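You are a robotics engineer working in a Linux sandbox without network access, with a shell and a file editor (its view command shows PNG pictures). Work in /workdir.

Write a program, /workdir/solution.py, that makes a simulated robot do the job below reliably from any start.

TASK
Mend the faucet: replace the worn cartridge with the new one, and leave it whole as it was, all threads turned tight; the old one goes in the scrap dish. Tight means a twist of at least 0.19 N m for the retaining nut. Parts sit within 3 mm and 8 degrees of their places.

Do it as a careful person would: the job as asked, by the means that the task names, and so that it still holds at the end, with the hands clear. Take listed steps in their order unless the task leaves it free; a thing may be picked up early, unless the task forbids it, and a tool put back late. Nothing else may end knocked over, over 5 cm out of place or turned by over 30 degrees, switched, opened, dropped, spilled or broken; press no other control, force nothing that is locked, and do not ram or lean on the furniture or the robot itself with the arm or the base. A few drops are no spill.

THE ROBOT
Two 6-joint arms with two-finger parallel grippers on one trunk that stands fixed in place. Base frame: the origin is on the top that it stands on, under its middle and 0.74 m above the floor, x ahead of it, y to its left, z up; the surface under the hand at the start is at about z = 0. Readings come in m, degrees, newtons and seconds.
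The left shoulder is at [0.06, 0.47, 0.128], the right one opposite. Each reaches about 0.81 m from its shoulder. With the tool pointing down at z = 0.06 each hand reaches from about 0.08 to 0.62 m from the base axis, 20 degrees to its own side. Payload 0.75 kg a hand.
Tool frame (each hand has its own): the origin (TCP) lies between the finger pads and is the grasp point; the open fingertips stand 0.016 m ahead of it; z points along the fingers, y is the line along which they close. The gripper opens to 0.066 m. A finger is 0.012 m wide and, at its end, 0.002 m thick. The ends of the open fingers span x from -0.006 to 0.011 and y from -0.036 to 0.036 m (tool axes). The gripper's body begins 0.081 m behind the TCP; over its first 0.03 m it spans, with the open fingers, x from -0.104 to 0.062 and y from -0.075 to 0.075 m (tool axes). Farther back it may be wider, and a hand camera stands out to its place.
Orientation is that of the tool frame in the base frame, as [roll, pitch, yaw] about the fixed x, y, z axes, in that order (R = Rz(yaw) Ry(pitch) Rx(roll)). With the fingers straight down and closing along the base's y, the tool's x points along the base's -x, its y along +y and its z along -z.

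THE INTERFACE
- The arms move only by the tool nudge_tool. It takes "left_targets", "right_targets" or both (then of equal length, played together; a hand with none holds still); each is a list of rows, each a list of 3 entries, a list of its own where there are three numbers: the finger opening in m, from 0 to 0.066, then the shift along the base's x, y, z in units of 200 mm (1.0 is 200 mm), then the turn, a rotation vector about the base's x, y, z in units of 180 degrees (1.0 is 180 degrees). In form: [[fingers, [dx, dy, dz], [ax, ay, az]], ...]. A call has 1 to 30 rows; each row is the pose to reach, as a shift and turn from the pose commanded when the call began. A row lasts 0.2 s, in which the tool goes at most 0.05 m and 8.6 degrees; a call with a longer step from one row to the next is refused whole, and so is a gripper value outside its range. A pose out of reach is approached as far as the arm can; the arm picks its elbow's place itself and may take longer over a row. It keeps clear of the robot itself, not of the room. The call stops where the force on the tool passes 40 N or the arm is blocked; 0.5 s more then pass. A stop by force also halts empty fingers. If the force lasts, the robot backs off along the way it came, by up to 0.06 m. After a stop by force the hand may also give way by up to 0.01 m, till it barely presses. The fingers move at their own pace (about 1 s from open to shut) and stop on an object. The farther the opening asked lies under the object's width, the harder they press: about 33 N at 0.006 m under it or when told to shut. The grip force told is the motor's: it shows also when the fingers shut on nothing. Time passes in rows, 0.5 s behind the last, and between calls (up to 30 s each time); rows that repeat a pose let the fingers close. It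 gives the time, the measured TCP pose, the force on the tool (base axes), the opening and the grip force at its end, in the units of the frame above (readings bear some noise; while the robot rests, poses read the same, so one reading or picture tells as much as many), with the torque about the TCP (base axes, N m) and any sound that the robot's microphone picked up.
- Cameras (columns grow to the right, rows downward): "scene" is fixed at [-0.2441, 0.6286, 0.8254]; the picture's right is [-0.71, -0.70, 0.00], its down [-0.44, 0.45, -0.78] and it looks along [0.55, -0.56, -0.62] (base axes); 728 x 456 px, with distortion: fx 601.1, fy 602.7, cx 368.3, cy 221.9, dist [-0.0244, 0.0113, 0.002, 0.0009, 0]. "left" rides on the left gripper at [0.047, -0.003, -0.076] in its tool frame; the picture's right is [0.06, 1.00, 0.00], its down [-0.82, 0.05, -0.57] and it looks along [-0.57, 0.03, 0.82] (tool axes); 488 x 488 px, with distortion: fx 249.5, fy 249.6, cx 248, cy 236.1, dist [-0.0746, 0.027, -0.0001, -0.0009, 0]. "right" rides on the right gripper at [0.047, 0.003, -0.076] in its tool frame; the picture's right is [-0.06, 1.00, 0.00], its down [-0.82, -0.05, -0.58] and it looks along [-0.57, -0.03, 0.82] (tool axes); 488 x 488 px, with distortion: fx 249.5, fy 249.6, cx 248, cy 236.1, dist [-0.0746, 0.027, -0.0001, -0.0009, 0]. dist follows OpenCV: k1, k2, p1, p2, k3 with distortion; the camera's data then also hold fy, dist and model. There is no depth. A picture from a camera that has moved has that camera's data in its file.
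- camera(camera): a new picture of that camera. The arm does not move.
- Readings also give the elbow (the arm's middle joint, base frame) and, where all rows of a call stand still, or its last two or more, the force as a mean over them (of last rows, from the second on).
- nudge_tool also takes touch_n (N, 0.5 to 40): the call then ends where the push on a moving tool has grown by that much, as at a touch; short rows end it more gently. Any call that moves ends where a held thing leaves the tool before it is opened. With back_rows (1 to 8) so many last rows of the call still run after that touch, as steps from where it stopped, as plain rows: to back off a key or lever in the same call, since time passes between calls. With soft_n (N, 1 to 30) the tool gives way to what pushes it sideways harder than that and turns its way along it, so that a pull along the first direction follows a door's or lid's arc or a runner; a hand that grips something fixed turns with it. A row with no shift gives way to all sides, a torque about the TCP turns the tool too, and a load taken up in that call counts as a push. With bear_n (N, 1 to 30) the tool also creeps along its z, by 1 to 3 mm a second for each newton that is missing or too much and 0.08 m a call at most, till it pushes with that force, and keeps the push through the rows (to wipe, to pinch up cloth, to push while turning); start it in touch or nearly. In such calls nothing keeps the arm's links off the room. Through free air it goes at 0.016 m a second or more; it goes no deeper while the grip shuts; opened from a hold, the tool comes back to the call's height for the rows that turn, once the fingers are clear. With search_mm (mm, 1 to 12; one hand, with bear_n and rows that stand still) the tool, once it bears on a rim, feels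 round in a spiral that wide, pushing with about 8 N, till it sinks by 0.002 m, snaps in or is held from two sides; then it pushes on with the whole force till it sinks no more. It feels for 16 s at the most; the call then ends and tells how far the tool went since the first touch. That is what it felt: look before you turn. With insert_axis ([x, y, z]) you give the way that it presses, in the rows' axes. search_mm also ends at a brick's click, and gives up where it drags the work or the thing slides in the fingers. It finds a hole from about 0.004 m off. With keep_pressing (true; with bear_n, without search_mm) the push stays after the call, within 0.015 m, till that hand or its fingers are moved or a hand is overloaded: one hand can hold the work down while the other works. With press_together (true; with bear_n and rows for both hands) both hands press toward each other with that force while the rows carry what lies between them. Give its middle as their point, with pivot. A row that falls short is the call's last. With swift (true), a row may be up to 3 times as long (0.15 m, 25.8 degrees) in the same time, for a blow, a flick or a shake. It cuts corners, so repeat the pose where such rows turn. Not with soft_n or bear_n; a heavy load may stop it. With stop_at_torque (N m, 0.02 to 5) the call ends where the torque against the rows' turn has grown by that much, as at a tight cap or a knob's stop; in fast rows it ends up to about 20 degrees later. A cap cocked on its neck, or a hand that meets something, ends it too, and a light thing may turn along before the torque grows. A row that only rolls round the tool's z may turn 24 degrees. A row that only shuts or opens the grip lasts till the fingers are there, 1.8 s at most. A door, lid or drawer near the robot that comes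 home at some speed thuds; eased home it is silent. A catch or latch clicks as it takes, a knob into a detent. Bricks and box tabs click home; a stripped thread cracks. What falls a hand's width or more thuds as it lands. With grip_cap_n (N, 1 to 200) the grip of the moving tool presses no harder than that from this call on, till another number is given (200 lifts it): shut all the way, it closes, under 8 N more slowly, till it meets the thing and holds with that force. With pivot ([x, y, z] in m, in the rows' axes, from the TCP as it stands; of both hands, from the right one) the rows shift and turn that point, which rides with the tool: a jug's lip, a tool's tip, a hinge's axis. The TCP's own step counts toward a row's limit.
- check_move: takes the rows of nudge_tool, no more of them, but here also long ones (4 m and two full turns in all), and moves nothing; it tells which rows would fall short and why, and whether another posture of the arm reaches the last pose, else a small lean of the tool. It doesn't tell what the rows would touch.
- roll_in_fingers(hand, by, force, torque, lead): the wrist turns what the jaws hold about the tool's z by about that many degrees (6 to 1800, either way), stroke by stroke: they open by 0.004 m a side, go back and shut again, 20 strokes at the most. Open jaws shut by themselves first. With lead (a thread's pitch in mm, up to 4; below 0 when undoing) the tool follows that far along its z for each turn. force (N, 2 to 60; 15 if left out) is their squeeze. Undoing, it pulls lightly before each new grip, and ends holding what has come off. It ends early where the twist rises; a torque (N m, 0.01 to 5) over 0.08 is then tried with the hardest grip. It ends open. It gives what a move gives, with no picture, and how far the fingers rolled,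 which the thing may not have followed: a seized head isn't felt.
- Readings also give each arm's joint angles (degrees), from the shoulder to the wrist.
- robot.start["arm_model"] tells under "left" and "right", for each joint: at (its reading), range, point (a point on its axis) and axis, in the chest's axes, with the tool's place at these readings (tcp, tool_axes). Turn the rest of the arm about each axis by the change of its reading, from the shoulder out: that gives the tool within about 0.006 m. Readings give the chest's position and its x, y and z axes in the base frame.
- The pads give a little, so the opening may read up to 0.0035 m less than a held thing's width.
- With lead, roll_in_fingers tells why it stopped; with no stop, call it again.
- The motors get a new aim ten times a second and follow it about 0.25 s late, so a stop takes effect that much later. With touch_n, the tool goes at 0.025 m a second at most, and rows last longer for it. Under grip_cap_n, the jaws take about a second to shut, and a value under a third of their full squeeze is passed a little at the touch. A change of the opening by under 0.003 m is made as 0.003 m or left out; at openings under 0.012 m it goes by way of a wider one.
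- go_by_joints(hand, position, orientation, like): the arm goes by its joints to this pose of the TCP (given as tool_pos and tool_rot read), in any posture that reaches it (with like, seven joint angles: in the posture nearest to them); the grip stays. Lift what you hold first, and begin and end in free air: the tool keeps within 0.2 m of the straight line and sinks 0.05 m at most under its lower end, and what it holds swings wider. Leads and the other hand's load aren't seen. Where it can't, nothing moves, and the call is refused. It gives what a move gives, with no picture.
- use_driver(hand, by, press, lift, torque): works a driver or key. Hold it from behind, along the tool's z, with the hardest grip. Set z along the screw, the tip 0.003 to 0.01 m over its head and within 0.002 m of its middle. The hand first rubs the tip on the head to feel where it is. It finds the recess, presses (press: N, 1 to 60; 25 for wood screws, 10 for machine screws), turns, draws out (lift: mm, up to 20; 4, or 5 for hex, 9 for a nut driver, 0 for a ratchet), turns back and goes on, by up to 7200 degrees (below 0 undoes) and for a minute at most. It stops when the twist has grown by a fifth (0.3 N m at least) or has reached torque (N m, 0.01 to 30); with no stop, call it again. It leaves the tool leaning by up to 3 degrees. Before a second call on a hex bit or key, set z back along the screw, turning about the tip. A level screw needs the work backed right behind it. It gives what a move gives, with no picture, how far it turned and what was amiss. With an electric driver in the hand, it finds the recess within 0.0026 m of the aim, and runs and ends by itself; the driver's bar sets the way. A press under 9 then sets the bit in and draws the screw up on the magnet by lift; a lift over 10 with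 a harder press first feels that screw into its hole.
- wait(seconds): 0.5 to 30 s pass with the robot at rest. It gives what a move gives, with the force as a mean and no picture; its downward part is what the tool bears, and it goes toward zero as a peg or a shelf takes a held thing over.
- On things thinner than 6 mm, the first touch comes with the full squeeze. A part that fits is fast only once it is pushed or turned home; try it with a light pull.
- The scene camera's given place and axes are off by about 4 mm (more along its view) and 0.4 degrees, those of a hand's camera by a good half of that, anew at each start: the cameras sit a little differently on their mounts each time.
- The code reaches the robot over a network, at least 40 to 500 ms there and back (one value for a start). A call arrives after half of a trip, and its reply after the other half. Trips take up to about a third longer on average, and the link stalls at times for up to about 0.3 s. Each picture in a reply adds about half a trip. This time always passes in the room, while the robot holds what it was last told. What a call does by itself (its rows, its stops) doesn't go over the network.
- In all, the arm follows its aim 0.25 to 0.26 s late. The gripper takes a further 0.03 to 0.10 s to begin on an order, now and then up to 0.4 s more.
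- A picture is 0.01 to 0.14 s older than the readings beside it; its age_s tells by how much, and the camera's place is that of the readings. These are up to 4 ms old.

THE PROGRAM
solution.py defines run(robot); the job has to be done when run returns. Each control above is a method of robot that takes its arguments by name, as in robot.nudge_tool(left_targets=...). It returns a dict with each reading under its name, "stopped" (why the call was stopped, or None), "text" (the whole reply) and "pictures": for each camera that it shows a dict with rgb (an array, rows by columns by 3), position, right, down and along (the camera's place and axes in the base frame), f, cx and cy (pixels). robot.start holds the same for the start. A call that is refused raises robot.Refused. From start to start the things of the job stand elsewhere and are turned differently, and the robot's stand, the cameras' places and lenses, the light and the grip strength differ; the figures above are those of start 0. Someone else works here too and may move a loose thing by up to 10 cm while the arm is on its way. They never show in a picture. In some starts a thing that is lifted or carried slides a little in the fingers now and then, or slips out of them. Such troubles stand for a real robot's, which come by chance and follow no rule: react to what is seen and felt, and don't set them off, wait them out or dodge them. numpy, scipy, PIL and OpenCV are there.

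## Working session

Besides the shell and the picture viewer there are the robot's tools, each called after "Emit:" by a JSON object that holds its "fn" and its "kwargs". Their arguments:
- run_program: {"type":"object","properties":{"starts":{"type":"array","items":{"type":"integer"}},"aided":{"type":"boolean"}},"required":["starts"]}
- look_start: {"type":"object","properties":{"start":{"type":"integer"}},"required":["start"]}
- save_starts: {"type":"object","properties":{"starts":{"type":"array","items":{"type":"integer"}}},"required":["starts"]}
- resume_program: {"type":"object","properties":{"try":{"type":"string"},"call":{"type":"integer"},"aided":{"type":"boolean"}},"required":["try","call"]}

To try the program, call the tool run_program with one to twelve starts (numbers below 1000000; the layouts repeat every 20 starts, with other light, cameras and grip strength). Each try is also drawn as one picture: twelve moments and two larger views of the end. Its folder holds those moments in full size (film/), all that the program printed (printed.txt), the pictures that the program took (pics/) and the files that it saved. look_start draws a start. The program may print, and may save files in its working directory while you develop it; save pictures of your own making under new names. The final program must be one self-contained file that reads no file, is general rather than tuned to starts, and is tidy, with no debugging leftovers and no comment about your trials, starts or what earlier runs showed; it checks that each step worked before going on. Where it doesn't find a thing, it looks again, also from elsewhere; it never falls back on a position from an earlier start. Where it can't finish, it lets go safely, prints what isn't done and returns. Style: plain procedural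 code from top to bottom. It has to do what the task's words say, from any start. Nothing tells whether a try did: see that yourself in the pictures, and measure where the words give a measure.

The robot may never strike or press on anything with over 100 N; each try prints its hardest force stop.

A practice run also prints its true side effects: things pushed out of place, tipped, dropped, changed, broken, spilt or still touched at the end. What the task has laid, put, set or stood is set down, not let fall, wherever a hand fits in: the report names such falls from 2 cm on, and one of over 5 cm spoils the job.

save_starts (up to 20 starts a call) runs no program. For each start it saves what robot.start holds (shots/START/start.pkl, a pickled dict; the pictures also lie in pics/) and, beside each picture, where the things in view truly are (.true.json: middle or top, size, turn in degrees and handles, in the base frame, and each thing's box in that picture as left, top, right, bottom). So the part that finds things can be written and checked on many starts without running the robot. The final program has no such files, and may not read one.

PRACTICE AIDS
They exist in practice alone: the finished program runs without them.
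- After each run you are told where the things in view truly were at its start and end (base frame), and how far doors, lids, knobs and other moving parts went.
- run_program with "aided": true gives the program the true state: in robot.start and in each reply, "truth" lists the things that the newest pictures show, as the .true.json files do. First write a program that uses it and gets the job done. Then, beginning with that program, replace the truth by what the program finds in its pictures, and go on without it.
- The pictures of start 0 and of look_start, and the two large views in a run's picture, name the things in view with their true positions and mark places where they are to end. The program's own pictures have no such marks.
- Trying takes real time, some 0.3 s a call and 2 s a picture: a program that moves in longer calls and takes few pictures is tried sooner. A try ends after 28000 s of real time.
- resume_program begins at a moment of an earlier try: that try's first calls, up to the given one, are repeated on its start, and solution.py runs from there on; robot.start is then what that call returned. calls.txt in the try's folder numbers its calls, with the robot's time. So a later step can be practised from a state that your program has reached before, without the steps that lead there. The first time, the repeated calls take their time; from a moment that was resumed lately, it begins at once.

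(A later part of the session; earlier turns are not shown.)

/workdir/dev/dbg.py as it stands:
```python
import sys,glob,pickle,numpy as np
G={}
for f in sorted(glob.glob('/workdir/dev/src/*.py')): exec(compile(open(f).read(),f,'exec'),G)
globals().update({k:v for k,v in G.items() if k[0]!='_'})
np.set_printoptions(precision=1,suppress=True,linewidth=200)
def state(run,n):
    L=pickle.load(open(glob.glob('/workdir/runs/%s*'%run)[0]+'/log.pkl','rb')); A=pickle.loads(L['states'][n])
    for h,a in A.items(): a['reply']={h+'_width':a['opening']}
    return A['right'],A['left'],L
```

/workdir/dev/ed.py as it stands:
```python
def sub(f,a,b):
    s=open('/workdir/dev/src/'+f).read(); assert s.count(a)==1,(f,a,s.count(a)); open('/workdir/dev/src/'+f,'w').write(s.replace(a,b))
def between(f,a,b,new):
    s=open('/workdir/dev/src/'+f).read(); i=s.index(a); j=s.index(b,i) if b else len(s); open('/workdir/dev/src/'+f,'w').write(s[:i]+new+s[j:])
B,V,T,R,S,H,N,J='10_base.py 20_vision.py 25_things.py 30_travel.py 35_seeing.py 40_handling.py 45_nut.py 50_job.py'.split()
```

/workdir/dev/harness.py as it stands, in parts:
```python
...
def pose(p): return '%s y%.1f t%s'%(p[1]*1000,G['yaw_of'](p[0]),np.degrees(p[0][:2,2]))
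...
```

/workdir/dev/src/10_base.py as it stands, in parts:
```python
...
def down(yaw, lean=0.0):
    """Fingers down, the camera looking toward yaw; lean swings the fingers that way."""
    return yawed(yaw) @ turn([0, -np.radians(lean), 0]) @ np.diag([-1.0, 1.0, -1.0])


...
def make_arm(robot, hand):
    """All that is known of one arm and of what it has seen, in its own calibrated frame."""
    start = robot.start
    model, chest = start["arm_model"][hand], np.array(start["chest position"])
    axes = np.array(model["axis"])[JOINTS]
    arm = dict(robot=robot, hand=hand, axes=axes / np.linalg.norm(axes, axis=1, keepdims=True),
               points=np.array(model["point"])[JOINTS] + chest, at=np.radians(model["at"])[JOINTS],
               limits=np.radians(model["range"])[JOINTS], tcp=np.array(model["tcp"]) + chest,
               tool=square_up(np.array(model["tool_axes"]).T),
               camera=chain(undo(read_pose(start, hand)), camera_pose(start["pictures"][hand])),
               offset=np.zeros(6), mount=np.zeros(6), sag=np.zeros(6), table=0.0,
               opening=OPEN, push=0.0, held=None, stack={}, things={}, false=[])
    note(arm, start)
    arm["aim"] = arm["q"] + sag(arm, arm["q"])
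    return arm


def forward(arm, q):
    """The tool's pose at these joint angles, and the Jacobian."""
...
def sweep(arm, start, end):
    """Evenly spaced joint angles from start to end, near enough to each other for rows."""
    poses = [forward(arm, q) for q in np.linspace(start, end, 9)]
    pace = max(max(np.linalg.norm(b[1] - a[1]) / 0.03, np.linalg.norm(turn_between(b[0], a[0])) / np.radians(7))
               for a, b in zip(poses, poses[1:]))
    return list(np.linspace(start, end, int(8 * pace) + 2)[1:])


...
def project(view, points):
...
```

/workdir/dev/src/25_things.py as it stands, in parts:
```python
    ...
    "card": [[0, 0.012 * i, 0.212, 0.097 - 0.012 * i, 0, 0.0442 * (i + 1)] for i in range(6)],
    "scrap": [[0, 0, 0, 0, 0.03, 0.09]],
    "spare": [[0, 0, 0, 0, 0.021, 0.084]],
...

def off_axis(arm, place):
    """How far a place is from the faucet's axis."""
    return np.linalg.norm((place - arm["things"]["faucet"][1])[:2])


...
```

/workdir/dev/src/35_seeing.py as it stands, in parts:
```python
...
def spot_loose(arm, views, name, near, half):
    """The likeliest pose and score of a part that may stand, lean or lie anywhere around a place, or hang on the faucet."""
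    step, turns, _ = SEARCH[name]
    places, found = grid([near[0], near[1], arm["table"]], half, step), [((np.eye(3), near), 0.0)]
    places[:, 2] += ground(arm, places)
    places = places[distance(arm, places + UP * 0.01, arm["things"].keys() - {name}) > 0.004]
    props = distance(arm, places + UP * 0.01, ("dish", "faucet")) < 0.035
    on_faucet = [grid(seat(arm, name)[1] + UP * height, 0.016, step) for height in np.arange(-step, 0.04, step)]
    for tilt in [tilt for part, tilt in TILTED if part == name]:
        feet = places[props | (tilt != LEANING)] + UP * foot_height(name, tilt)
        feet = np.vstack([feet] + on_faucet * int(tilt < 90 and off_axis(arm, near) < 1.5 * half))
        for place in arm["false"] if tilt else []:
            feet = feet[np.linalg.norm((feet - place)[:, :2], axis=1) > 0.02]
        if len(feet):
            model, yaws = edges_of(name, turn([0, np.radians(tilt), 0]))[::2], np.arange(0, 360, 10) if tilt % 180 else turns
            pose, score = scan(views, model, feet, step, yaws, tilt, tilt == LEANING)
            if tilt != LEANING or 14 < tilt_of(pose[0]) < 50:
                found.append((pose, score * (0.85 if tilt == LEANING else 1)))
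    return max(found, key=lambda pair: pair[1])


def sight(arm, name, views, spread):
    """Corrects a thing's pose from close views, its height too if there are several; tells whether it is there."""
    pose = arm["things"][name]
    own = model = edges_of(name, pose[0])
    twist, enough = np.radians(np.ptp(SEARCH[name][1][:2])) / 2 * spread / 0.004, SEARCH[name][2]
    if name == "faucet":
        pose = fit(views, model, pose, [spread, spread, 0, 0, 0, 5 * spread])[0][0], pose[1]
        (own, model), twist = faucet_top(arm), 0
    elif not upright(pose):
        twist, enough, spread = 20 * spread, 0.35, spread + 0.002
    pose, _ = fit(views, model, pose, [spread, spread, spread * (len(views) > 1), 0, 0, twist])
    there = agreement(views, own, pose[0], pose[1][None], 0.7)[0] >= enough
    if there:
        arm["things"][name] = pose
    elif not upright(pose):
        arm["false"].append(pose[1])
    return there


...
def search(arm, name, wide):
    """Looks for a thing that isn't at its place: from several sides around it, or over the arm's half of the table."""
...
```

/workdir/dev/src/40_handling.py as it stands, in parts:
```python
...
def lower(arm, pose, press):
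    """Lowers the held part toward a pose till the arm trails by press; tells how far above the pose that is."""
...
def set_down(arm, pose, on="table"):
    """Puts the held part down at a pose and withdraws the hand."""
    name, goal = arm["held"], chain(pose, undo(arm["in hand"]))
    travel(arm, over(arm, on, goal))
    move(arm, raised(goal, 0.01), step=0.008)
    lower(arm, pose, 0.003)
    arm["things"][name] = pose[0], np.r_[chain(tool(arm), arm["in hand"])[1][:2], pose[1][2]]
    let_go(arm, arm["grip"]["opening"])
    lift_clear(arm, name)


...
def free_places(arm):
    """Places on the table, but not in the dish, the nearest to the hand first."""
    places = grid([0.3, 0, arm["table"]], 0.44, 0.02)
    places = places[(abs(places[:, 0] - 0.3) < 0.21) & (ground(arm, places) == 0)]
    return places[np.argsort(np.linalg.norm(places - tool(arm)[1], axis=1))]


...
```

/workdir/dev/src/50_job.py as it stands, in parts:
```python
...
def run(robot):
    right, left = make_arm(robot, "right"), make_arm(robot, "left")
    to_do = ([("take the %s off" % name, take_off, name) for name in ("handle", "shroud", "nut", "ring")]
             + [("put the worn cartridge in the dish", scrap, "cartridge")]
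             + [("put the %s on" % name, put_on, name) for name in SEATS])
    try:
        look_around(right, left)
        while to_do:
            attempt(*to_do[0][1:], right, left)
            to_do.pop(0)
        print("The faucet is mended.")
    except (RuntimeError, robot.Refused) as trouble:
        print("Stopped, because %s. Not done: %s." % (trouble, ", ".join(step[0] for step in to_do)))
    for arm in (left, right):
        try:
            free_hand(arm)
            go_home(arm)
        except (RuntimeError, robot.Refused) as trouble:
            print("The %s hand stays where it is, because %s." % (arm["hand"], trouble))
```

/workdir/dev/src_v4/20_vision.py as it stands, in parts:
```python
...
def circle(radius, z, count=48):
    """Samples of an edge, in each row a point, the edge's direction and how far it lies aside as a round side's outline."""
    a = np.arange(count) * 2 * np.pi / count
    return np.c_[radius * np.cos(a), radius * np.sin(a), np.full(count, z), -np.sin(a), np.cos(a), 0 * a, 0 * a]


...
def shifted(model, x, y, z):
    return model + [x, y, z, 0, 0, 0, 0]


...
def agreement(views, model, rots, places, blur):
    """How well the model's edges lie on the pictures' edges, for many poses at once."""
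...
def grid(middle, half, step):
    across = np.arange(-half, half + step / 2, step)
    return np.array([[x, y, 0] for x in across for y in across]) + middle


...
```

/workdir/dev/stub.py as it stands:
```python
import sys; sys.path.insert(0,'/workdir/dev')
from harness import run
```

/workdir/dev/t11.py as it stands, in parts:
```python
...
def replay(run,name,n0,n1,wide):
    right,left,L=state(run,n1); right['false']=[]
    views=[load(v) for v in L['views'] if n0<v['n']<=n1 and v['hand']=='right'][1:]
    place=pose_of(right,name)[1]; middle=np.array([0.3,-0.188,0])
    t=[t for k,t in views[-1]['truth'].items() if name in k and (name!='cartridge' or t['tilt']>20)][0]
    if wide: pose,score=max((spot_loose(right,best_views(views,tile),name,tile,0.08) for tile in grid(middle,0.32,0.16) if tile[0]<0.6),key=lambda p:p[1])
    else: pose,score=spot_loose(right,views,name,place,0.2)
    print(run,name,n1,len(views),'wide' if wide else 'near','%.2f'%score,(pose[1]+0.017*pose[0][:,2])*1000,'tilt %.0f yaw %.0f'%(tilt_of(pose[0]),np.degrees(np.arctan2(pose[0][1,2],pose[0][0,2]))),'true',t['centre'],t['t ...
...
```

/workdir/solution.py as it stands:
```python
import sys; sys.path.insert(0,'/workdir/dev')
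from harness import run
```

```bash
cd /workdir; awk -v a=212 -v b=240 '$1+0>=a && $1+0<=b' runs/040_start134/log.txt | sed 's/  */ /g' | cut -c1-150; grep -h "ENTRY" runs/040_start13*/log.txt | sed 's/  */ /g' | cut -c1-130 | sort -k3,3 | awk '{$1="";$2="";$4="";print}'; grep -h "lower(.*0.005)" runs/040_start13*/log.txt | sed 's/.*-> //' | awk '{printf "%.1f ", $1*1000} NR%5==0 {print ""}'
```

```text
 215 lower([340. -20. -0.9] y-175.2 t[0. 0.], 0.003) -> -0.0005322 [339.2 -16.2 59.8] y94.8 t[ 2.7 -32.9] F[ 0.8 -1.1 5.1] Mz -0.01 w 22.9
 217 fingers(0.055) -> 0.0548 [339. -15.7 59.5] y94.9 t[ 2.6 -32.9] F[ 0.8 0.1 -0.9] Mz -0.10 w 54.8
 218 lift_clear(cartridge) -> [337.8 -15.5 117.9] y94.9 t[ 2.3 -32.7] F[ 1.2 -0.4 -6. ] Mz -0.01 w 54.8
 220 travel([300. 420. 280.] y180.0 t[0. 0.]) -> [301.2 418.6 279. ] y179.7 t[-0.2 -0.1] F[ 5.5 -2.7 4. ] Mz -0.11 w 54.8
 220 put_on(cartridge) right
 220 pick(cartridge) right
 222 T faucet body [0.211, -0.02, 0.065] -74.0 0 [0.0, 0.129]
 222 travel([363. -18.3 121.8] y-174.6 t[0. 0.]) -> [364.9 -18. 125.9] y-174.6 t[0.3 0.2] F[ -7.6 -12.7 -3.5] Mz -0.04 w 40.1
 223 T faucet body [0.196, 0.011, 0.065] -73.0 0 [0.0, 0.129]
 223 fit#40 v[44] 128 0.99 [361.8 -16.6 -0.2] y-177.1 t[0. 0.] d [-1.2 1.8 0. ] -2.5
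 223 SIGHT cartridge 1 True 0.99
 224 T faucet body [0.195, 0.014, 0.065] -73.0 0 [0.0, 0.129]
 226 fit#41 v[44, 45] 128 0.94 [362. -16.7 -0.2] y-177.6 t[0. 0.] d [ 0.1 -0.1 -0. ] -0.5
 226 SIGHT cartridge 2 True 0.94
 227 settle([362. -16.7 79.8] y-177.6 t[0. 0.]) -> [361.3 -16.3 78.3] y-177.7 t[-0.1 -0. ] F[3.8 3.5 1.9] Mz 0.11 w 40.1
 228 fingers(0) -> 0.0071 [361.2 -17. 78.2] y-177.9 t[-0.1 -0.2] F[3.8 5.8 2.2] Mz 0.09 w 7.1
 229 fit#42 v[46] 128 0.51 [362.2 -17.9 -0.2] y-177.9 t[0. 0.] d [ 0.2 -1.3 0. ] 0.0
 230 H new cartridge below TCP 35.5 tilt 1 z 0.026 w 7.1 
 230 lift_clear() -> [362.1 -17.5 104.5] y-177.8 t[-0. -0.7] F[-0.7 -0.6 -4.6] Mz 0.08 w 7.1
 230 mount() right
 232 travel([241.7 -84.6 229.4] y-74.5 t[ 0.2 -0. ]) -> [241. -84.6 226.9] y-74.7 t[ 0. -0.1] F[ 5.2 10.8 2. ] Mz -0.13 w 7.1
 233 fit#43 v[47] 48 0.20 [ 251.3 -124.6 0. ] y-75.0 t[0. 0.] d [-1.7 -2.6 0. ] -0.5
 233 fit#44 v[47] 96 0.16 [ 251.9 -130.9 0. ] y-75.0 t[0. 0.] d [-1.2 -8.9 0. ] -0.0
 233 SIGHT faucet [] 1 False 0.16
 233 search(faucet) right
 236 travel([ 285.9 -159.7 280. ] y-49.0 t[0. 0.]) -> [ 285.6 -158.6 278. ] y-49.2 t[-0.1 -0.3] F[5.1 9.9 5. ] Mz -0.11 w 7.1
 238 travel([ 221.6 -160.8 280. ] y-129.0 t[0. 0.]) -> [ 223. -160.6 280.9] y-128.8 t[-0.2 0.1] F[4.7 7.5 4.2] Mz 0.09 w 7.1
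 240 travel([214.2 -90.5 280. ] y141.0 t[0. 0.]) -> [214.7 -91.1 283. ] y141.0 t[0.3 0.1] F[-3.2 -9.8 -6.9] Mz 0.09 w 7.1
  cartridge  true off [0.4 0.7] est [-0.5 0. ] inhand [ 0.7 0.7 80.7] dyaw 0.0 tilt 0 z 134.0 est 133.4
  cartridge  true off [0.3 0.9] est [-0.2 0.3] inhand [-1.4 1.1 80.3] dyaw 0.0 tilt 1 z 134.0 est 133.9
  cartridge  true off [1. 1.1] est [0.7 0.6] inhand [-3. 1.4 79.7] dyaw 1.0 tilt 1 z 134.0 est 133.2
  cartridge  true off [ 0.9 -0.4] est [-0.5 -0.1] inhand [-0.9 0.8 82. ] dyaw 0.0 tilt 0 z 133.0 est 132.2
  cartridge  true off [ 1.2 -0. ] est [ 0.4 -0. ] inhand [-0.8 0.5 79.7] dyaw 0.0 tilt 0 z 132.0 est 130.1
  cartridge  true off [-0.6 0. ] est [-0.5 -0.4] inhand [-0.4 0.9 80. ] dyaw 0.0 tilt 0 z 134.0 est 133.5
  handle  true off [0.2 0.8] est [-0.3 0.4] inhand [-1.5 0.7 21.9] dyaw 0.0 tilt 2 z 191.0 est 193.9
  handle  true off [ 1.6 -0.7] est [ 0.3 -0.3] inhand [-0.8 1.1 21.7] dyaw -1.0 tilt 1 z 195.0 est 194.7
  handle  true off [-0.7 -0.5] est [-0.1 -0.7] inhand [ 0. 0.8 18.9] dyaw 0.0 tilt 1 z 192.0 est 195.0
  handle  true off [1.7 0.1] est [ 0.7 -0.3] inhand [-0.3 1.1 21.8] dyaw 1.0 tilt 0 z 193.0 est 193.6
  handle  true off [-0.8 -0.9] est [-1.4 -0.5] inhand [-0.5 1.2 19.2] dyaw 0.0 tilt 1 z 190.0 est 191.6
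  handle  true off [-0.1 0.6] est [-1.3 -0. ] inhand [ 0.8 -0. 21.3] dyaw -1.0 tilt 0 z 193.0 est 193.6
  nut  true off [ 1.7 -0.6] est [ 0.1 -0.1] inhand [-2. 0.1 28.1] dyaw 63.0 tilt 3 z 156.0 est 157.6
  nut  true off [1.7 0.3] est [0.2 0.4] inhand [-2.3 0.7 24.3] dyaw 54.0 tilt 0 z 157.0 est 157.3
  nut  true off [1.7 0.3] est [-0.2 -0.7] inhand [-1. 0.3 21.4] dyaw 58.0 tilt 0 z 156.0 est 156.8
  nut  true off [0.8 0.1] est [ 0.4 -0. ] inhand [-1.6 0.8 24.7] dyaw 58.0 tilt 1 z 157.0 est 156.9
  nut  true off [ 0.3 -0.3] est [ 0.1 -0.4] inhand [ 0.6 0.1 21.9] dyaw 48.0 tilt 0 z 157.0 est 157.4
  nut  true off [2.3 0.4] est [ 0.1 -0.4] inhand [-0.6 0.2 23.5] dyaw 56.0 tilt 0 z 159.0 est 158.5
  ring  true off [ 1.2 -0.4] est [ 0.4 -0.1] inhand [-2. 0.8 17.3] dyaw 0.0 tilt 1 z 169.0 est 169.2
  ring  true off [0.3 0.9] est [-0.2 0.2] inhand [-1.4 1. 17.1] dyaw -1.0 tilt 0 z 169.0 est 169.5
  ring  true off [1.7 0.3] est [-0.1 0.3] inhand [-2.5 0.6 18.6] dyaw 0.0 tilt 0 z 169.0 est 167.7
  ring  true off [-0. -0.8] est [-0.1 -0.3] inhand [-0.9 0.8 23.4] dyaw -11.0 tilt 1 z 170.0 est 169.5
  ring  true off [0.2 1.1] est [-0.4 -0. ] inhand [-1.1 0.8 17. ] dyaw -1.0 tilt 0 z 169.0 est 168.6
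  ring  true off [1.9 1.2] est [0.4 1. ] inhand [-0.5 0.2 17.7] dyaw -1.0 tilt 0 z 165.0 est 164.8
  shroud  true off [ 1.2 -0.4] est [-0.4 -0.1] inhand [-1.5 0.2 24.7] dyaw 1.0 tilt 0 z 160.0 est 160.2
  shroud  true off [ 1.6 -0.5] est [-0.3 0.3] inhand [-0.8 1.5 23.1] dyaw 0.0 tilt 0 z 159.0 est 160.1
  shroud  true off [1.7 0.3] est [0.2 0.2] inhand [-0.9 0.7 23.2] dyaw -1.0 tilt 1 z 162.0 est 162.1
  shroud  true off [-0. -0.8] est [-1.7 -0.4] inhand [-1.3 0.7 25.5] dyaw 7.0 tilt 1 z 162.0 est 162.3
  shroud  true off [ 1.4 -0.6] est [ 0.8 -0.1] inhand [-0.6 0.6 23.8] dyaw 0.0 tilt 0 z 162.0 est 161.6
  shroud  true off [ 1.2 -0. ] est [-0.2 -0.3] inhand [ 0.5 -0.1 24.7] dyaw 0.0 tilt 0 z 162.0 est 161.4
  shroud  true off [2.2 0.3] est [0.4 0.3] inhand [ 1.5 0.2 22.8] dyaw 1.0 tilt 1 z 161.0 est 161.5
-0.7 -1.0 0.3 0.9 1.4 
-1.0 -0.5 -0.0 0.4 3.4 
-1.5 -0.2 0.1 7.0 0.1 
1.8 -1.0 -0.2 -0.2 0.3 
1.8 -0.5 -0.0 0.3 0.1 
1.1 -1.1 -0.2 -0.7 0.2 
2.2 
```

```bash
cd /workdir; cat > dev/entry.py <<'EOF'
import re,glob,sys,numpy as np
np.set_printoptions(precision=2,suppress=True)
D={}
for f in sorted(glob.glob('/workdir/runs/*/log.txt')):
    if not (sys.argv[1]<=f.split('/')[3][:3]<=sys.argv[2]): continue
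    for l in open(f):
        m=re.search(r'ENTRY (\w+) v\d+ true off \[(.*?)\] est \[(.*?)\] inhand \[(.*?)\].* z (\S+) est (\S+)',l)
        if m: D.setdefault(m[1],[]).append(np.r_[[float(x) for x in (m[2]+' '+m[3]+' '+m[4]).split()],float(m[5])-float(m[6])])
for k,v in D.items():
    v=np.array(v); v=v[abs(v[:,:2]).max(1)<8]; d=v[:,:2]-v[:,2:4]
    print(k,len(v),'true',v[:,:2].mean(0),v[:,:2].std(0),'true-est',d.mean(0),d.std(0),'inhand',v[:,4:7].mean(0),v[:,4:7].std(0),'dz %.2f %.2f'%(v[:,7].mean(),v[:,7].std()),'corr with inhand x %.2f'%np.corrcoef(d[:,0],v[:,4])[0,1])
EOF
python dev/entry.py 034 040
```

```text
cartridge 19 true [0.37 0.12] [0.58 0.81] true-est [0.37 0.12] [0.48 0.58] inhand [-0.49  0.68 81.18] [0.99 0.5  1.75] dz 0.58 0.58 corr with inhand x -0.42
ring 17 true [0.51 0.17] [0.92 0.95] true-est [0.44 0.04] [0.74 0.68] inhand [-0.92  0.4  18.31] [1.52 0.45 1.58] dz -0.10 0.93 corr with inhand x -0.60
nut 17 true [ 0.68 -0.04] [0.97 0.62] true-est [0.69 0.19] [0.86 0.66] inhand [-1.05  0.22 23.51] [1.2  0.51 1.91] dz -1.23 1.18 corr with inhand x -0.25
shroud 18 true [ 1.6  -0.23] [0.65 0.66] true-est [ 1.72 -0.19] [0.75 0.55] inhand [-1.31  0.29 24.68] [1.34 0.52 1.76] dz -0.40 0.85 corr with inhand x -0.68
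handle 17 true [ 0.49 -0.15] [0.75 0.82] true-est [0.66 0.04] [0.71 0.74] inhand [-0.65  0.46 20.74] [0.86 0.57 1.05] dz -1.63 1.08 corr with inhand x -0.23
```

```bash
cd /workdir/dev; cat > t12.py <<'EOF'
from dbg import *
import cv2,re
np.set_printoptions(precision=2,suppress=True)
def load(v): return dict(v,rgb=cv2.imdecode(v['jpg'],1))
R={}; out=[]
for d in sorted(glob.glob('/workdir/runs/040*')+glob.glob('/workdir/runs/037*')):
    L=pickle.load(open(d+'/log.pkl','rb'))
    for l in open(d+'/log.txt'):
        m=re.search(r'ENTRY (\w+) v(\d+) true off \[(.*?)\] est \[(.*?)\]',l)
        if not m or m[1] not in('shroud','handle'): continue
        k=int(m[2])-1; v=load(L['views'][k]); fs=[f for f in L['fits'] if f[0]==[k]]; pose=fs[1][3][0]; Rt=v['tool'][0]
        top='nut' if m[1]=='shroud' else 'shroud'; h=SEATS[top]; E=EDGES[top]
        for nm,model in [('outer',shifted(E[:48],0,0,h)),('inner',shifted(E[48:],0,0,h)),('neck',shifted(NECK[:32],0,0,0.105)),('stem',shifted(NECK[32:],0,0,0.105))]:
            p,s=fit([v],model,pose,[0.001,0.001,0,0,0,0]); R.setdefault((m[1],nm),[]).append(np.r_[1000*(Rt.T@(p[1]-pose[1]))[:2],s])
        if len(out)<6:
            for P,model in [(pose,np.vstack([shifted(E,0,0,h),shifted(NECK,0,0,0.105)])),(fs[2][3][0],fs[2][1])]:
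                px=project(v,model[:,:3]@P[0].T+P[1]); c=px.mean(0).astype(int); hf=int(np.ptp(px,axis=0).max()*0.65)
                im=np.pad(v['rgb'][...,::-1],((200,200),(200,200),(0,0)))[c[1]+200-hf:c[1]+200+hf,c[0]+200-hf:c[0]+200+hf]; z=340/(2*hf); im=cv2.resize(im,(340,340),interpolation=cv2.INTER_CUBIC)
                if m[1]=='shroud':
                    for q in (px-c+hf+0.5)*z-0.5: cv2.circle(im,(int(q[0]),int(q[1])),1,(0,0,255),-1)
                    out.append(im)
for k,v in R.items(): print(k,np.mean(v,0),np.std(v,0)[:2])
cv2.imwrite('/workdir/v/a.png',np.vstack([np.hstack(out[0::2]),np.hstack(out[1::2])]))
EOF
python t12.py
```

```text
('shroud', 'outer') [-0.07  0.34  1.26] [0.32 0.26]
('shroud', 'inner') [-0.19 -0.21  1.69] [0.25 0.19]
('shroud', 'neck') [ 0.1  -0.14  1.8 ] [0.15 0.11]
('shroud', 'stem') [ 0.17 -0.07  0.99] [0.45 0.2 ]
('handle', 'outer') [0.24 0.22 1.16] [0.55 0.43]
('handle', 'inner') [-1.29  0.07  1.19] [0.36 0.4 ]
('handle', 'neck') [-0.08 -0.09  1.71] [0.18 0.15]
('handle', 'stem') [-0.33  0.25  0.89] [0.32 0.43]
```

View /workdir/v/a.png

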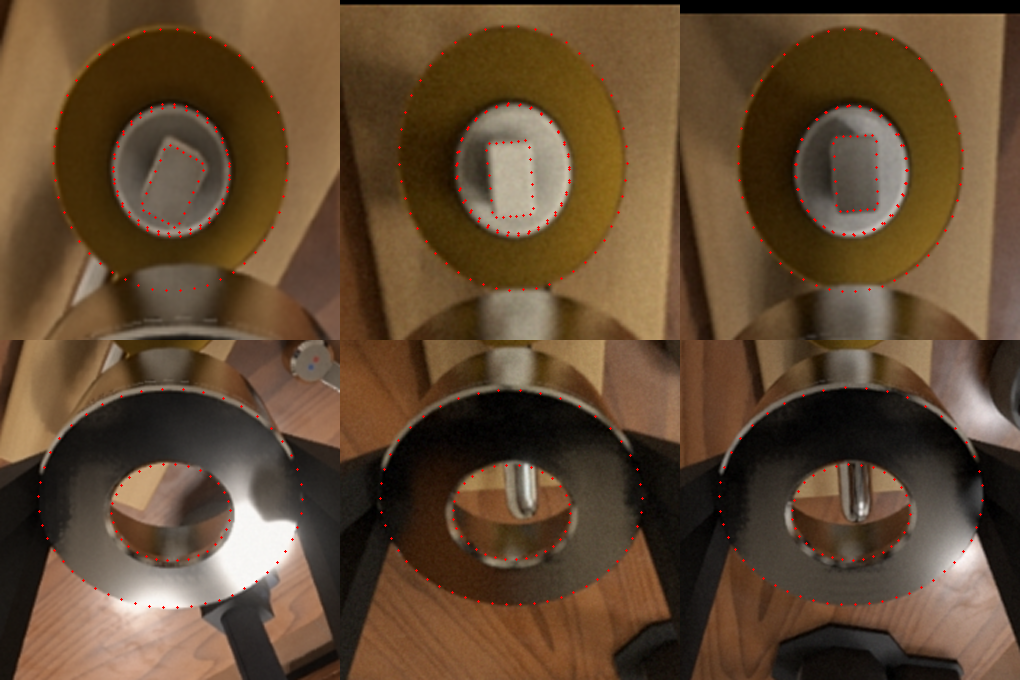

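```bash
cd /workdir/dev; cat > t13.py <<'EOF'
from dbg import *
import cv2,re
np.set_printoptions(precision=2,suppress=True)
def load(v): return dict(v,rgb=cv2.imdecode(v['jpg'],1))
C=[]
for d in sorted(sum([glob.glob('/workdir/runs/%s*'%r) for r in ('035','036','037','040')],[])):
    L=pickle.load(open(d+'/log.pkl','rb'))
    for l in open(d+'/log.txt'):
        m=re.search(r'ENTRY (\w+) v(\d+) true off \[(.*?)\] est \[(.*?)\].* z (\S+) est (\S+)',l)
        if not m or m[1]!='shroud': continue
        k=int(m[2])-1; v=load(L['views'][k]); f=[f for f in L['fits'] if f[0]==[k]][-1]
        C.append((v,f[2],f[3][0],np.r_[np.array(m[3].split(),float)-np.array(m[4].split(),float),float(m[6])-float(m[5])]))
print(len(C))
for ro,zo,ri,zi in [(29.5,33,13.5,32),(29,33.5,14,33.5),(28.5,34,14.5,34),(29,33.5,13.5,32),(28.5,34,13.5,32),(29,33.5,14.5,33.5),(29.5,32.5,14,33),(29.5,32,13.5,33),(29.5,33,14,33),(29,33,14,33),(29.5,32,14,33.5),(29.7,32,13.5,32)]:
    model=np.vstack([circle(ro/1e3,zo/1e3),circle(ri/1e3,zi/1e3,32)]); r=[]
    for v,p0,p1,off in C:
        Rt=v['tool'][0]; p,s=fit([v],model,p0,[0.002,0.001,0.004,0,0,0],Rt); r.append(np.r_[off-1000*Rt.T@(p[1]-p1[1]),s])
    print(ro,zo,ri,zi,np.mean(r,0),np.std(r,0))
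EOF
python t13.py
```

```text
17
29.5 33 13.5 32 [ 1.69 -0.18  0.51  1.05] [0.77 0.56 0.73 0.11]
29 33.5 14 33.5 [ 0.95 -0.19  1.16  0.97] [0.78 0.65 0.94 0.12]
28.5 34 14.5 34 [ 0.2  -0.17  1.75  1.16] [0.79 0.56 0.71 0.13]
29 33.5 13.5 32 [ 0.92 -0.21  1.18  1.15] [0.77 0.58 0.73 0.11]
28.5 34 13.5 32 [ 0.2  -0.23  1.82  1.15] [0.78 0.59 0.73 0.09]
29 33.5 14.5 33.5 [ 0.98 -0.14  1.22  1.13] [0.78 0.57 0.68 0.13]
29.5 32.5 14 33 [ 1.77 -0.15  0.77  0.94] [0.81 0.67 1.31 0.12]
29.5 32 13.5 33 [ 1.54 -0.2   1.73  0.88] [0.62 0.56 0.81 0.12]
29.5 33 14 33 [ 1.73 -0.15  0.17  0.94] [0.82 0.63 1.03 0.09]
29 33 14 33 [ 0.95 -0.2   1.66  0.97] [0.78 0.65 0.93 0.12]
29.5 32 14 33.5 [ 1.4  -0.13  1.71  0.96] [0.74 0.57 0.84 0.12]
29.7 32 13.5 32 [ 1.5  -0.23  1.33  0.95] [0.74 0.65 1.06 0.09]
```

```bash
cd /workdir/dev; cat > t14.py <<'EOF'
from dbg import *
import cv2,re
np.set_printoptions(precision=2,suppress=True)
def load(v): return dict(v,rgb=cv2.imdecode(v['jpg'],1))
C=[]; E=EDGES['shroud']
for d in sorted(sum([glob.glob('/workdir/runs/%s*'%r) for r in ('037','040')],[])):
    L=pickle.load(open(d+'/log.pkl','rb'))
    for ks,model,p0,(p1,s),spread in L['fits']:
        if spread is not None and len(model) in(80,136) and abs(model[0,0]-0.0295)<1e-6 and spread[0]!=0.002:
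            C.append(([load(L['views'][k]) for k in ks],model,p0,p1,spread,('faucet' if len(model)>80 else 'own',len(ks),round(spread[0],3))))
print(len(C))
for ro,zo,ri,zi in [(29.5,33,13.5,32),(28.5,34,14.5,34),(28.8,33.7,14.4,33.7),(28.8,33.7,13.5,32)]:
    own=np.vstack([circle(ro/1e3,zo/1e3),circle(ri/1e3,zi/1e3,32)]); R={}
    for vs,model,p0,p1,spread,kind in C:
        m=model.copy(); m[:80]=shifted(own,0,0,model[0,2]-0.033); Rt=vs[-1]['tool'][0]
        p,s=fit(vs,m,p0,spread); R.setdefault(kind,[]).append(np.r_[1000*Rt.T@(p[1]-p1[1]),agreement(vs,m[:80],p[0],p[1][None],0.7)[0]])
    print(ro,zo,ri,zi)
    for k,r in R.items(): print('   ',k,len(r),np.mean(r,0),'min %.2f'%np.min(r,0)[3])
EOF
python t14.py
```

```text
93
29.5 33 13.5 32
    ('faucet', 1, 0.004) 20 [0.   0.   0.   0.94] min 0.79
    ('faucet', 2, 0.001) 10 [0.   0.   0.   0.79] min 0.66
    ('own', 1, 0.001) 21 [0.   0.   0.   1.03] min 0.74
    ('own', 1, 0.003) 10 [0.   0.   0.   1.07] min 0.84
    ('own', 1, 0.004) 11 [0.   0.   0.   1.07] min 0.81
    ('own', 2, 0.001) 11 [0.   0.   0.   1.11] min 0.86
    ('faucet', 1, 0.003) 10 [0. 0. 0. 1.] min 0.79
28.5 34 14.5 34
    ('faucet', 1, 0.004) 20 [-0.09 -0.06  0.    0.97] min 0.77
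    ('faucet', 2, 0.001) 10 [ 0.44 -0.04 -0.81  0.97] min 0.85
    ('own', 1, 0.001) 21 [ 0.98  0.2  -0.59  0.87] min 0.56
    ('own', 1, 0.003) 10 [-0.01  0.14 -0.    1.09] min 0.90
    ('own', 1, 0.004) 11 [-0.14  0.06  0.    1.1 ] min 0.94
    ('own', 2, 0.001) 11 [ 0.97  0.04 -0.96  1.13] min 0.96
    ('faucet', 1, 0.003) 10 [ 0.33 -0.1  -0.01  0.94] min 0.74
28.8 33.7 14.4 33.7
    ('faucet', 1, 0.004) 20 [-0.15 -0.03  0.    1.03] min 0.84
    ('faucet', 2, 0.001) 10 [ 0.05 -0.06 -0.37  0.96] min 0.80
    ('own', 1, 0.001) 21 [ 0.57  0.14 -0.49  0.91] min 0.68
    ('own', 1, 0.003) 10 [-0.31  0.11  0.    1.1 ] min 0.90
    ('own', 1, 0.004) 11 [-0.38  0.09  0.    1.11] min 0.91
    ('own', 2, 0.001) 11 [ 0.47  0.02 -0.64  1.12] min 0.94
    ('faucet', 1, 0.003) 10 [ 0.22 -0.06 -0.    1.01] min 0.78
28.8 33.7 13.5 32
    ('faucet', 1, 0.004) 20 [-0.12  0.    0.    1.05] min 0.87
    ('faucet', 2, 0.001) 10 [ 0.06 -0.03 -0.29  0.94] min 0.82
    ('own', 1, 0.001) 21 [ 0.56  0.04 -0.45  0.93] min 0.70
    ('own', 1, 0.003) 10 [-0.13 -0.04 -0.    1.21] min 0.90
    ('own', 1, 0.004) 11 [-0.12  0.02  0.    1.21] min 0.86
    ('own', 2, 0.001) 11 [ 0.48  0.01 -0.53  1.23] min 0.98
    ('faucet', 1, 0.003) 10 [ 0.11 -0.06 -0.    1.06] min 0.92
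```

```bash
cd /workdir/dev; PYTHONPATH=. python -c "
from ed import *
sub(T,'\"shroud\": np.vstack([circle(0.0295, 0.033), circle(0.0135, 0.032, 32)]),','\"shroud\": np.vstack([circle(0.0288, 0.0337), circle(0.0135, 0.032, 32)]),')"
cat > moved.py <<'EOF'
import glob,re,sys
for f in sorted(glob.glob('/workdir/runs/*/log.txt')):
    run=f.split('/')[3]
    if not sys.argv[1]<=run[:3]<=sys.argv[2]: continue
    ph=[];last=None;held=None
    for l in open(f):
        m=re.match(r'\s*(\d+)\s+(\w+)\((.*)\) (right|left)$',l)
        if m: ph=(ph+['%s(%s)@%s'%(m[2],m[3][:9] if m[2]!='set_down' else '',m[1])])[-2:]
        m=re.match(r'\s*(\d+)\s+H (.*?) below',l)
        if m: held=m[2]
        m=re.match(r'\s*(\d+)\s+T (.*?) (\[.*?\]) (\S+) (\d+)',l)
        if m and (m[2] in('faucet body','scrap dish','faucet leaflet') or m[2]!=held and eval(m[3])[2]<0.06) and (last is None or last[0]!=m[2] or int(m[1])-last[1]>6):
            print(run,m[1],m[2],m[3],m[4],m[5],ph); last=m[2],int(m[1])
EOF
python moved.py 028 040 | grep -v "^039\|^038" | cut -c1-150
```

```text
028_start104 209 new cartridge [0.254, 0.203, 0.042] -69.0 0 ['survey()@181', 'pick(cartridge)@201']
028_start104 317 faucet body [0.22, 0.043, 0.073] -163.0 9 ['mount()@285', 'tighten()@316']
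028_start104 329 faucet body [0.22, 0.037, 0.065] -166.0 0 ['mount()@285', 'tighten()@316']
028_start109 127 faucet body [0.175, -0.064, 0.065] -108.0 0 ['pick(nut)@66', 'unscrew()@74']
028_start110 121 faucet body [0.213, -0.062, 0.065] -59.0 0 ['pick(nut)@59', 'unscrew()@66']
029_start104 132 faucet body [0.224, 0.026, 0.065] -161.0 0 ['pick(nut)@65', 'unscrew()@71']
029_start104 302 faucet body [0.22, 0.041, 0.073] -162.0 9 ['mount()@288', 'tighten()@301']
029_start111 130 faucet body [0.206, -0.076, 0.065] -50.0 0 ['pick(nut)@61', 'unscrew()@70']
029_start111 258 pressure ring [0.435, -0.463, 0.004] -119.0 0 ['leave_mounted()@245', 'pick(ring)@249']
029_start111 286 retaining nut [0.216, -0.262, 0.017] 150.0 0 ['leave_mounted()@274', 'pick(nut)@278']
029_start111 338 faucet body [0.202, -0.088, 0.069] -54.0 5 ['mount()@288', 'tighten()@304']
029_start111 348 faucet body [0.208, -0.09, 0.065] -57.0 0 ['mount()@288', 'tighten()@304']
029_start112 250 pressure ring [0.433, -0.492, 0.004] 124.0 0 ['leave_mounted()@242', 'pick(ring)@246']
029_start112 295 retaining nut [0.248, -0.405, 0.017] 73.0 0 ['leave_mounted()@283', 'pick(nut)@287']
029_start112 363 chrome shroud [0.139, -0.172, 0.029] -45.0 30 ['leave_mounted()@353', 'pick(shroud)@357']
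029_start114 373 faucet handle [0.281, -0.37, 0.019] 148.0 1 ['leave_mounted()@360', 'pick(handle)@364']
030_start104 307 faucet body [0.223, 0.028, 0.065] -161.0 0 []
030_start104 314 faucet body [0.22, 0.044, 0.073] -163.0 10 []
031_start104 394 chrome shroud [0.105, -0.157, 0.017] -157.0 0 ['put_on(shroud)@385', 'pick(shroud)@385']
031_start111 115 faucet body [0.206, -0.076, 0.065] -50.0 0 ['pick(nut)@62', 'unscrew()@73']
031_start111 285 retaining nut [0.172, -0.238, 0.017] 24.0 0 ['put_on(nut)@283', 'pick(nut)@283']
032_start115 118 faucet body [0.145, -0.083, 0.065] -96.0 0 ['pick(nut)@62', 'unscrew()@70']
032_start115 286 pressure ring [0.396, -0.431, 0.004] 127.0 0 ['put_on(ring)@276', 'pick(ring)@276']
032_start116 125 faucet body [0.22, -0.061, 0.065] -138.0 0 ['pick(nut)@65', 'unscrew()@73']
032_start116 153 faucet body [0.233, -0.056, 0.065] -135.0 0 ['pick(nut)@138', 'unscrew()@145']
032_start119 111 faucet body [0.252, -0.106, 0.065] -79.0 0 ['pick(nut)@62', 'unscrew()@68']
032_start119 143 faucet body [0.259, -0.106, 0.07] -77.0 6 ['pick(nut)@124', 'unscrew()@132']
032_start119 265 new cartridge [0.238, 0.228, 0.042] -115.0 0 ['hand_over(cartridge)@257', 'pick(cartridge)@257']
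032_start119 348 retaining nut [0.429, -0.303, 0.017] -178.0 0 ['put_on(nut)@339', 'pick(nut)@339']
034_start119 111 faucet body [0.251, -0.098, 0.065] -80.0 0 []
035_start115 208 new cartridge [0.175, 0.199, 0.042] -94.0 0 ['hand_over(cartridge)@197', 'pick(cartridge)@197']
035_start115 370 chrome shroud [0.298, -0.432, 0.017] -111.0 0 ['put_on(shroud)@358', 'pick(shroud)@358']
035_start119 204 new cartridge [0.239, 0.227, 0.042] -115.0 0 ['hand_over(cartridge)@197', 'pick(cartridge)@197']
035_start122 404 faucet handle [0.121, -0.218, 0.019] -51.0 0 ['put_on(handle)@392', 'pick(handle)@392']
036_start124 50 faucet handle [0.23, -0.138, 0.01] 151.0 30 ['park()@50', 'set_down()@50']
036_start124 144 faucet body [0.224, 0.027, 0.065] -161.0 0 ['pick(nut)@54', 'unscrew()@65']
036_start124 160 scrap dish [0.292, -0.33, 0.014] -93.0 0 ['park()@158', 'set_down()@158']
036_start125 33 faucet leaflet [0.492, -0.059, 0.133] -95.0 0 ['park()@33', 'set_down()@33']
036_start128 48 faucet handle [-0.001, -0.242, 0.01] 33.0 30 ['park()@48', 'set_down()@48']
037_start105 360 chrome shroud [0.262, -0.242, 0.017] 108.0 0 ['put_on(shroud)@352', 'pick(shroud)@352']
037_start113 263 faucet handle [0.308, -0.114, 0.019] -124.0 1 ['put_on(cartridge)@259', 'pick(cartridge)@259']
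037_start113 316 retaining nut [0.15, -0.241, 0.017] -176.0 0 ['put_on(nut)@309', 'pick(nut)@309']
037_start113 398 chrome shroud [0.113, -0.159, 0.017] -161.0 0 ['put_on(shroud)@388', 'pick(shroud)@388']
040_start134 222 faucet body [0.211, -0.02, 0.065] -74.0 0 ['put_on(cartridge)@220', 'pick(cartridge)@220']
040_start137 222 new cartridge [0.238, 0.241, 0.042] -112.0 0 ['fetch(cartridge)@212', 'pick(cartridge)@212']
```

```bash
cd /workdir/dev; cat > /tmp/e1.py <<'EOF'
from ed import *
sub(H,'''    lower(arm, pose, 0.003)
    arm["things"][name] =''','''    if lower(arm, pose, 0.003) > 0.012:
        arm["things"]["obstacle"] = np.eye(3), np.r_[pose[1][:2], arm["table"]]
        raise RuntimeError("something is in the way of the " + name)
    arm["things"][name] =''')
sub(T,'''    "scrap": [[0, 0, 0, 0, 0.03, 0.09]],''','''    "obstacle": [[0, 0, 0, 0, 0.05, 0.04]],
    "scrap": [[0, 0, 0, 0, 0.03, 0.09]],''')
sub(B,'''    poses = [forward(arm, q) for q in np.linspace(start, end, 9)]''','''    if end is None:
        raise RuntimeError("a place is out of the %s arm's reach" % arm["hand"])
    poses = [forward(arm, q) for q in np.linspace(start, end, 9)]''')
EOF
PYTHONPATH=. python /tmp/e1.py; grep -h "lower(.*0.003)" ../runs/04*/log.txt ../runs/039*/log.txt ../runs/037*/log.txt | sed 's/.*-> //' | awk '{print $1*1000}' | sort -n | awk '{a[NR]=$1} END {print NR,a[1],a[int(NR/2)],a[NR-3],a[NR-2],a[NR-1],a[NR]}'
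```

```text
94 -3.092 -0.7328 1.265 2.563 6.239 10.52
```

```bash
cd /workdir/dev; cat > /tmp/e1.py <<'EOF'
from ed import *
sub(H,'''        arm["things"]["obstacle"] = np.eye(3), np.r_[pose[1][:2], arm["table"]]
''','''        arm["shunned"].append(pose[1])
''')
sub(T,'''    "obstacle": [[0, 0, 0, 0, 0.05, 0.04]],
''','')
sub(B,'false=[])','shunned=[])')
sub(S,'arm["false"].append(pose[1])','arm["shunned"].append(pose[1])')
sub(S,'''        for place in arm["false"] if tilt else []:
            feet = feet[np.linalg.norm((feet - place)[:, :2], axis=1) > 0.02]
''','''        feet = untried(arm, feet, 0.02) if tilt else feet
''')
sub(T,'''def off_axis(''','''def untried(arm, places, radius):
    """Those of the places that aren't near one where a part wasn't found or couldn't be put down."""
    for place in arm["shunned"]:
        places = places[np.linalg.norm((places - place)[:, :2], axis=1) > radius]
    return places


def off_axis(''')
sub(H,'''    places = grid([0.3, 0, arm["table"]], 0.44, 0.02)
''','''    places = untried(arm, grid([0.3, 0, arm["table"]], 0.44, 0.02), 0.08)
''')
sub(J,'''    except (RuntimeError, robot.Refused) as trouble:
        print("Stopped''','''    except Exception as trouble:
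        print("Stopped''')
sub(J,'''        except (RuntimeError, robot.Refused) as trouble:
            print("The %s hand stays''','''        except Exception as trouble:
            print("The %s hand stays''')
EOF
PYTHONPATH=. python /tmp/e1.py; sed -i "s/right\['false'\]/right['shunned']/" t11.py; export OMP_NUM_THREADS=1; python plansim.py one 15 0 2>&1 | tail -3; cp stub.py ../solution.py
```

```text
to take the handle 32 0 -0
['The faucet is mended.']
{'faucet': (array([ 140., -131.]), -96), 'dish': (array([ 199., -302.]), -109), 'cartridge': (array([172., 200.]), -95), 'card': (array([396., -37.]), -87)}
```

Emit:
{"fn": "run_program", "kwargs": {"starts": [138,139,140,141,142,143], "aided": true}}

```text
start 138: the program ran to its end; ended at 763 s after 417 calls; force stops 0; side effects: none; picture: runs/041_start138/film.png
truly, at the start (base frame, m): faucet body middle [0.148, -0.045, 0.065], turned -86.0 degrees; new cartridge middle [0.222, 0.175, 0.042], turned -91.0 degrees; chrome shroud middle [0.152, -0.095, 0.143], turned -86.0 degrees; faucet handle middle [0.15, -0.066, 0.189], turned -86.0 degrees; worn cartridge middle [0.152, -0.095, 0.147], turned -86.0 degrees; scrap dish top [0.224, -0.36, 0.004], turned -90.0 degrees; scrap dish middle [0.224, -0.36, 0.014], turned -90.0 degrees
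truly, at the end (base frame, m): faucet body middle [0.148, -0.046, 0.065], turned -86.0 degrees; new cartridge middle [0.152, -0.096, 0.147], turned -86.0 degrees; chrome shroud middle [0.152, -0.096, 0.143], turned -84.0 degrees; faucet handle middle [0.15, -0.067, 0.189], turned -86.0 degrees; worn cartridge middle [0.223, -0.361, 0.046], turned -146.0 degrees; scrap dish top [0.224, -0.36, 0.004], turned -90.0 degrees; scrap dish middle [0.224, -0.36, 0.014], turned -90.0 degrees; faucet leaflet middle [0.448, -0.064, 0.133], turned -90.0 degrees
The faucet is mended.
calls 417 real 409 s

start 139: the program ran to its end; ended at 669 s after 418 calls; force stops 0; side effects: none; picture: runs/041_start139/film.png
truly, at the start (base frame, m): faucet body middle [0.253, -0.096, 0.065], turned -79.0 degrees; new cartridge middle [0.236, 0.227, 0.042], turned -114.0 degrees; chrome shroud middle [0.262, -0.145, 0.143], turned -79.0 degrees; faucet handle middle [0.257, -0.117, 0.189], turned -79.0 degrees; worn cartridge middle [0.262, -0.145, 0.147], turned -79.0 degrees; scrap dish top [0.297, -0.342, 0.004], turned -88.0 degrees; scrap dish middle [0.297, -0.342, 0.014], turned -88.0 degrees
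truly, at the end (base frame, m): faucet body middle [0.253, -0.096, 0.065], turned -79.0 degrees; new cartridge middle [0.263, -0.145, 0.147], turned -78.0 degrees; chrome shroud middle [0.262, -0.146, 0.143], turned -78.0 degrees; retaining nut middle [0.263, -0.145, 0.14], turned -27.0 degrees; faucet handle middle [0.257, -0.117, 0.189], turned -79.0 degrees; worn cartridge middle [0.299, -0.342, 0.046], turned -152.0 degrees; scrap dish top [0.297, -0.342, 0.004], turned -88.0 degrees; scrap dish middle [0.297, -0.342, 0.014], turned -88.0 degrees
The faucet is mended.
calls 418 real 361 s

start 140: the program ran to its end; ended at 644 s after 337 calls; force stops 1, the hardest at 50 N; side effects: none; picture: runs/041_start140/film.png
truly, at the start (base frame, m): faucet body middle [0.183, -0.034, 0.065], turned -61.0 degrees; new cartridge middle [0.241, 0.24, 0.042], turned -70.0 degrees; chrome shroud middle [0.207, -0.078, 0.143], turned -61.0 degrees; faucet handle middle [0.193, -0.053, 0.189], turned -61.0 degrees; scrap dish top [0.297, -0.31, 0.004], turned -110.0 degrees; scrap dish middle [0.297, -0.31, 0.014], turned -110.0 degrees; faucet leaflet middle [0.505, -0.005, 0.133], turned -93.0 degrees
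truly, at the end (base frame, m): faucet body middle [0.183, -0.034, 0.065], turned -61.0 degrees; new cartridge middle [0.207, -0.077, 0.147], turned -61.0 degrees; pressure ring middle [0.207, -0.409, 0.004], turned -112.0 degrees; chrome shroud middle [0.174, -0.234, 0.017], turned -57.0 degrees; retaining nut middle [0.414, -0.329, 0.017], turned -146.0 degrees; faucet handle middle [0.084, -0.165, 0.019], turned 20.0 degrees; worn cartridge middle [0.299, -0.31, 0.046], turned -146.0 degrees; scrap dish top [0.3, -0.306, 0.004], turned -110.0 degrees; scrap dish middle [0.3, -0.306, 0.014], turned -110.0 degrees
Mishap: something is in the right hand's way.
Mishap: something is in the right hand's way.
Mishap: the right arm was stopped (stopped in row 2 (right hand): the arm was blocked (upper arm on something outside); the commanded pose is now the measured one).
Mishap: the right arm was stopped (stopped in row 5 (right hand): the force on the tool passed its limit at 50 N (the readings are from after the stop); the commanded pose is now the measured one).
Mishap: something is in the right hand's way.
Mishap: something is in the right hand's way.
Mishap: a place is out of the right arm's reach.
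Stopped, because the tries with the ring keep failing. Not done: put the ring on, put the nut on, put the shroud on, put the handle on.
The right hand stays where it is, because a place is out of the right arm's reach.
calls 337 real 313 s

start 141: the program ran to its end; ended at 806 s after 486 calls; force stops 0; side effects: none; picture: runs/041_start141/film.png
truly, at the start (base frame, m): faucet body middle [0.2, -0.093, 0.065], turned -45.0 degrees; new cartridge middle [0.275, 0.202, 0.042], turned -104.0 degrees; chrome shroud middle [0.236, -0.128, 0.143], turned -45.0 degrees; faucet handle middle [0.215, -0.108, 0.189], turned -45.0 degrees; scrap dish top [0.263, -0.327, 0.004], turned -77.0 degrees; scrap dish middle [0.263, -0.327, 0.014], turned -77.0 degrees
truly, at the end (base frame, m): faucet body middle [0.2, -0.093, 0.065], turned -45.0 degrees; new cartridge middle [0.235, -0.128, 0.147], turned -45.0 degrees; chrome shroud middle [0.235, -0.129, 0.143], turned -50.0 degrees; retaining nut middle [0.236, -0.128, 0.14], turned 14.0 degrees; faucet handle middle [0.334, -0.478, 0.019], turned 127.0 degrees; worn cartridge middle [0.265, -0.329, 0.046], turned -144.0 degrees; scrap dish top [0.263, -0.327, 0.004], turned -77.0 degrees; scrap dish middle [0.263, -0.327, 0.014], turned -77.0 degrees
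Mishap: the handle doesn't go onto its seat.
Mishap: the handle slipped in the fingers.
Mishap: something is in the way of the handle.
Mishap: something is in the way of the handle.
Mishap: something is in the way of the handle.
Mishap: something is in the way of the handle.
Mishap: something is in the way of the handle.
Stopped, because the tries with the handle keep failing. Not done: put the handle on.
calls 486 real 434 s

start 142: the program ran to its end; ended at 806 s after 409 calls; force stops 0; side effects: none; picture: runs/041_start142/film.png
truly, at the start (base frame, m): faucet body middle [0.144, -0.015, 0.065], turned -83.0 degrees; new cartridge middle [0.242, 0.255, 0.042], turned -89.0 degrees; chrome shroud middle [0.15, -0.064, 0.143], turned -83.0 degrees; faucet handle middle [0.147, -0.036, 0.189], turned -83.0 degrees; worn cartridge middle [0.15, -0.064, 0.147], turned -83.0 degrees; scrap dish top [0.259, -0.313, 0.004], turned -73.0 degrees; scrap dish middle [0.259, -0.313, 0.014], turned -73.0 degrees
truly, at the end (base frame, m): faucet body middle [0.144, -0.015, 0.065], turned -83.0 degrees; new cartridge middle [0.15, -0.064, 0.147], turned -83.0 degrees; chrome shroud middle [0.15, -0.065, 0.143], turned -83.0 degrees; retaining nut middle [0.15, -0.064, 0.14], turned -27.0 degrees; faucet handle middle [0.147, -0.036, 0.189], turned -83.0 degrees; worn cartridge middle [0.262, -0.313, 0.046], turned -142.0 degrees; scrap dish top [0.259, -0.313, 0.004], turned -73.0 degrees; scrap dish middle [0.259, -0.313, 0.014], turned -73.0 degrees
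The faucet is mended.
calls 409 real 417 s

start 143: the program ran to its end; ended at 678 s after 417 calls; force stops 0; side effects: none; picture: runs/041_start143/film.png
truly, at the start (base frame, m): faucet body middle [0.236, 0.026, 0.065], turned -69.0 degrees; new cartridge middle [0.349, 0.214, 0.042], turned -100.0 degrees; chrome shroud middle [0.253, -0.021, 0.143], turned -69.0 degrees; faucet handle middle [0.243, 0.006, 0.189], turned -69.0 degrees; worn cartridge middle [0.253, -0.021, 0.147], turned -69.0 degrees; scrap dish top [0.358, -0.317, 0.004], turned -75.0 degrees; scrap dish middle [0.358, -0.317, 0.014], turned -75.0 degrees; faucet leaflet middle [0.6, -0.022, 0.133], turned -91.0 degrees
truly, at the end (base frame, m): faucet body middle [0.236, 0.026, 0.065], turned -69.0 degrees; new cartridge middle [0.253, -0.021, 0.147], turned -69.0 degrees; pressure ring middle [0.135, 0.244, 0.004], turned -106.0 degrees; chrome shroud middle [0.157, -0.158, 0.017], turned -168.0 degrees; retaining nut middle [0.357, -0.159, 0.017], turned -75.0 degrees; faucet handle middle [0.271, -0.183, 0.019], turned 117.0 degrees; worn cartridge middle [0.36, -0.317, 0.046], turned -153.0 degrees; scrap dish top [0.358, -0.317, 0.004], turned -75.0 degrees; scrap dish middle [0.358, -0.317, 0.014], turned -75.0 degrees
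Mishap: the fingers don't shut on the handle.
Mishap: the ring slipped in the fingers.
Mishap: a place is out of the left arm's reach.
Mishap: something is in the way of the ring.
Mishap: something is in the way of the ring.
Mishap: something is in the way of the ring.
Mishap: something is in the way of the ring.
Mishap: something is in the way of the ring.
Stopped, because the tries with the ring keep failing. Not done: put the ring on, put the nut on, put the shroud on, put the handle on.
calls 417 real 365 s
```

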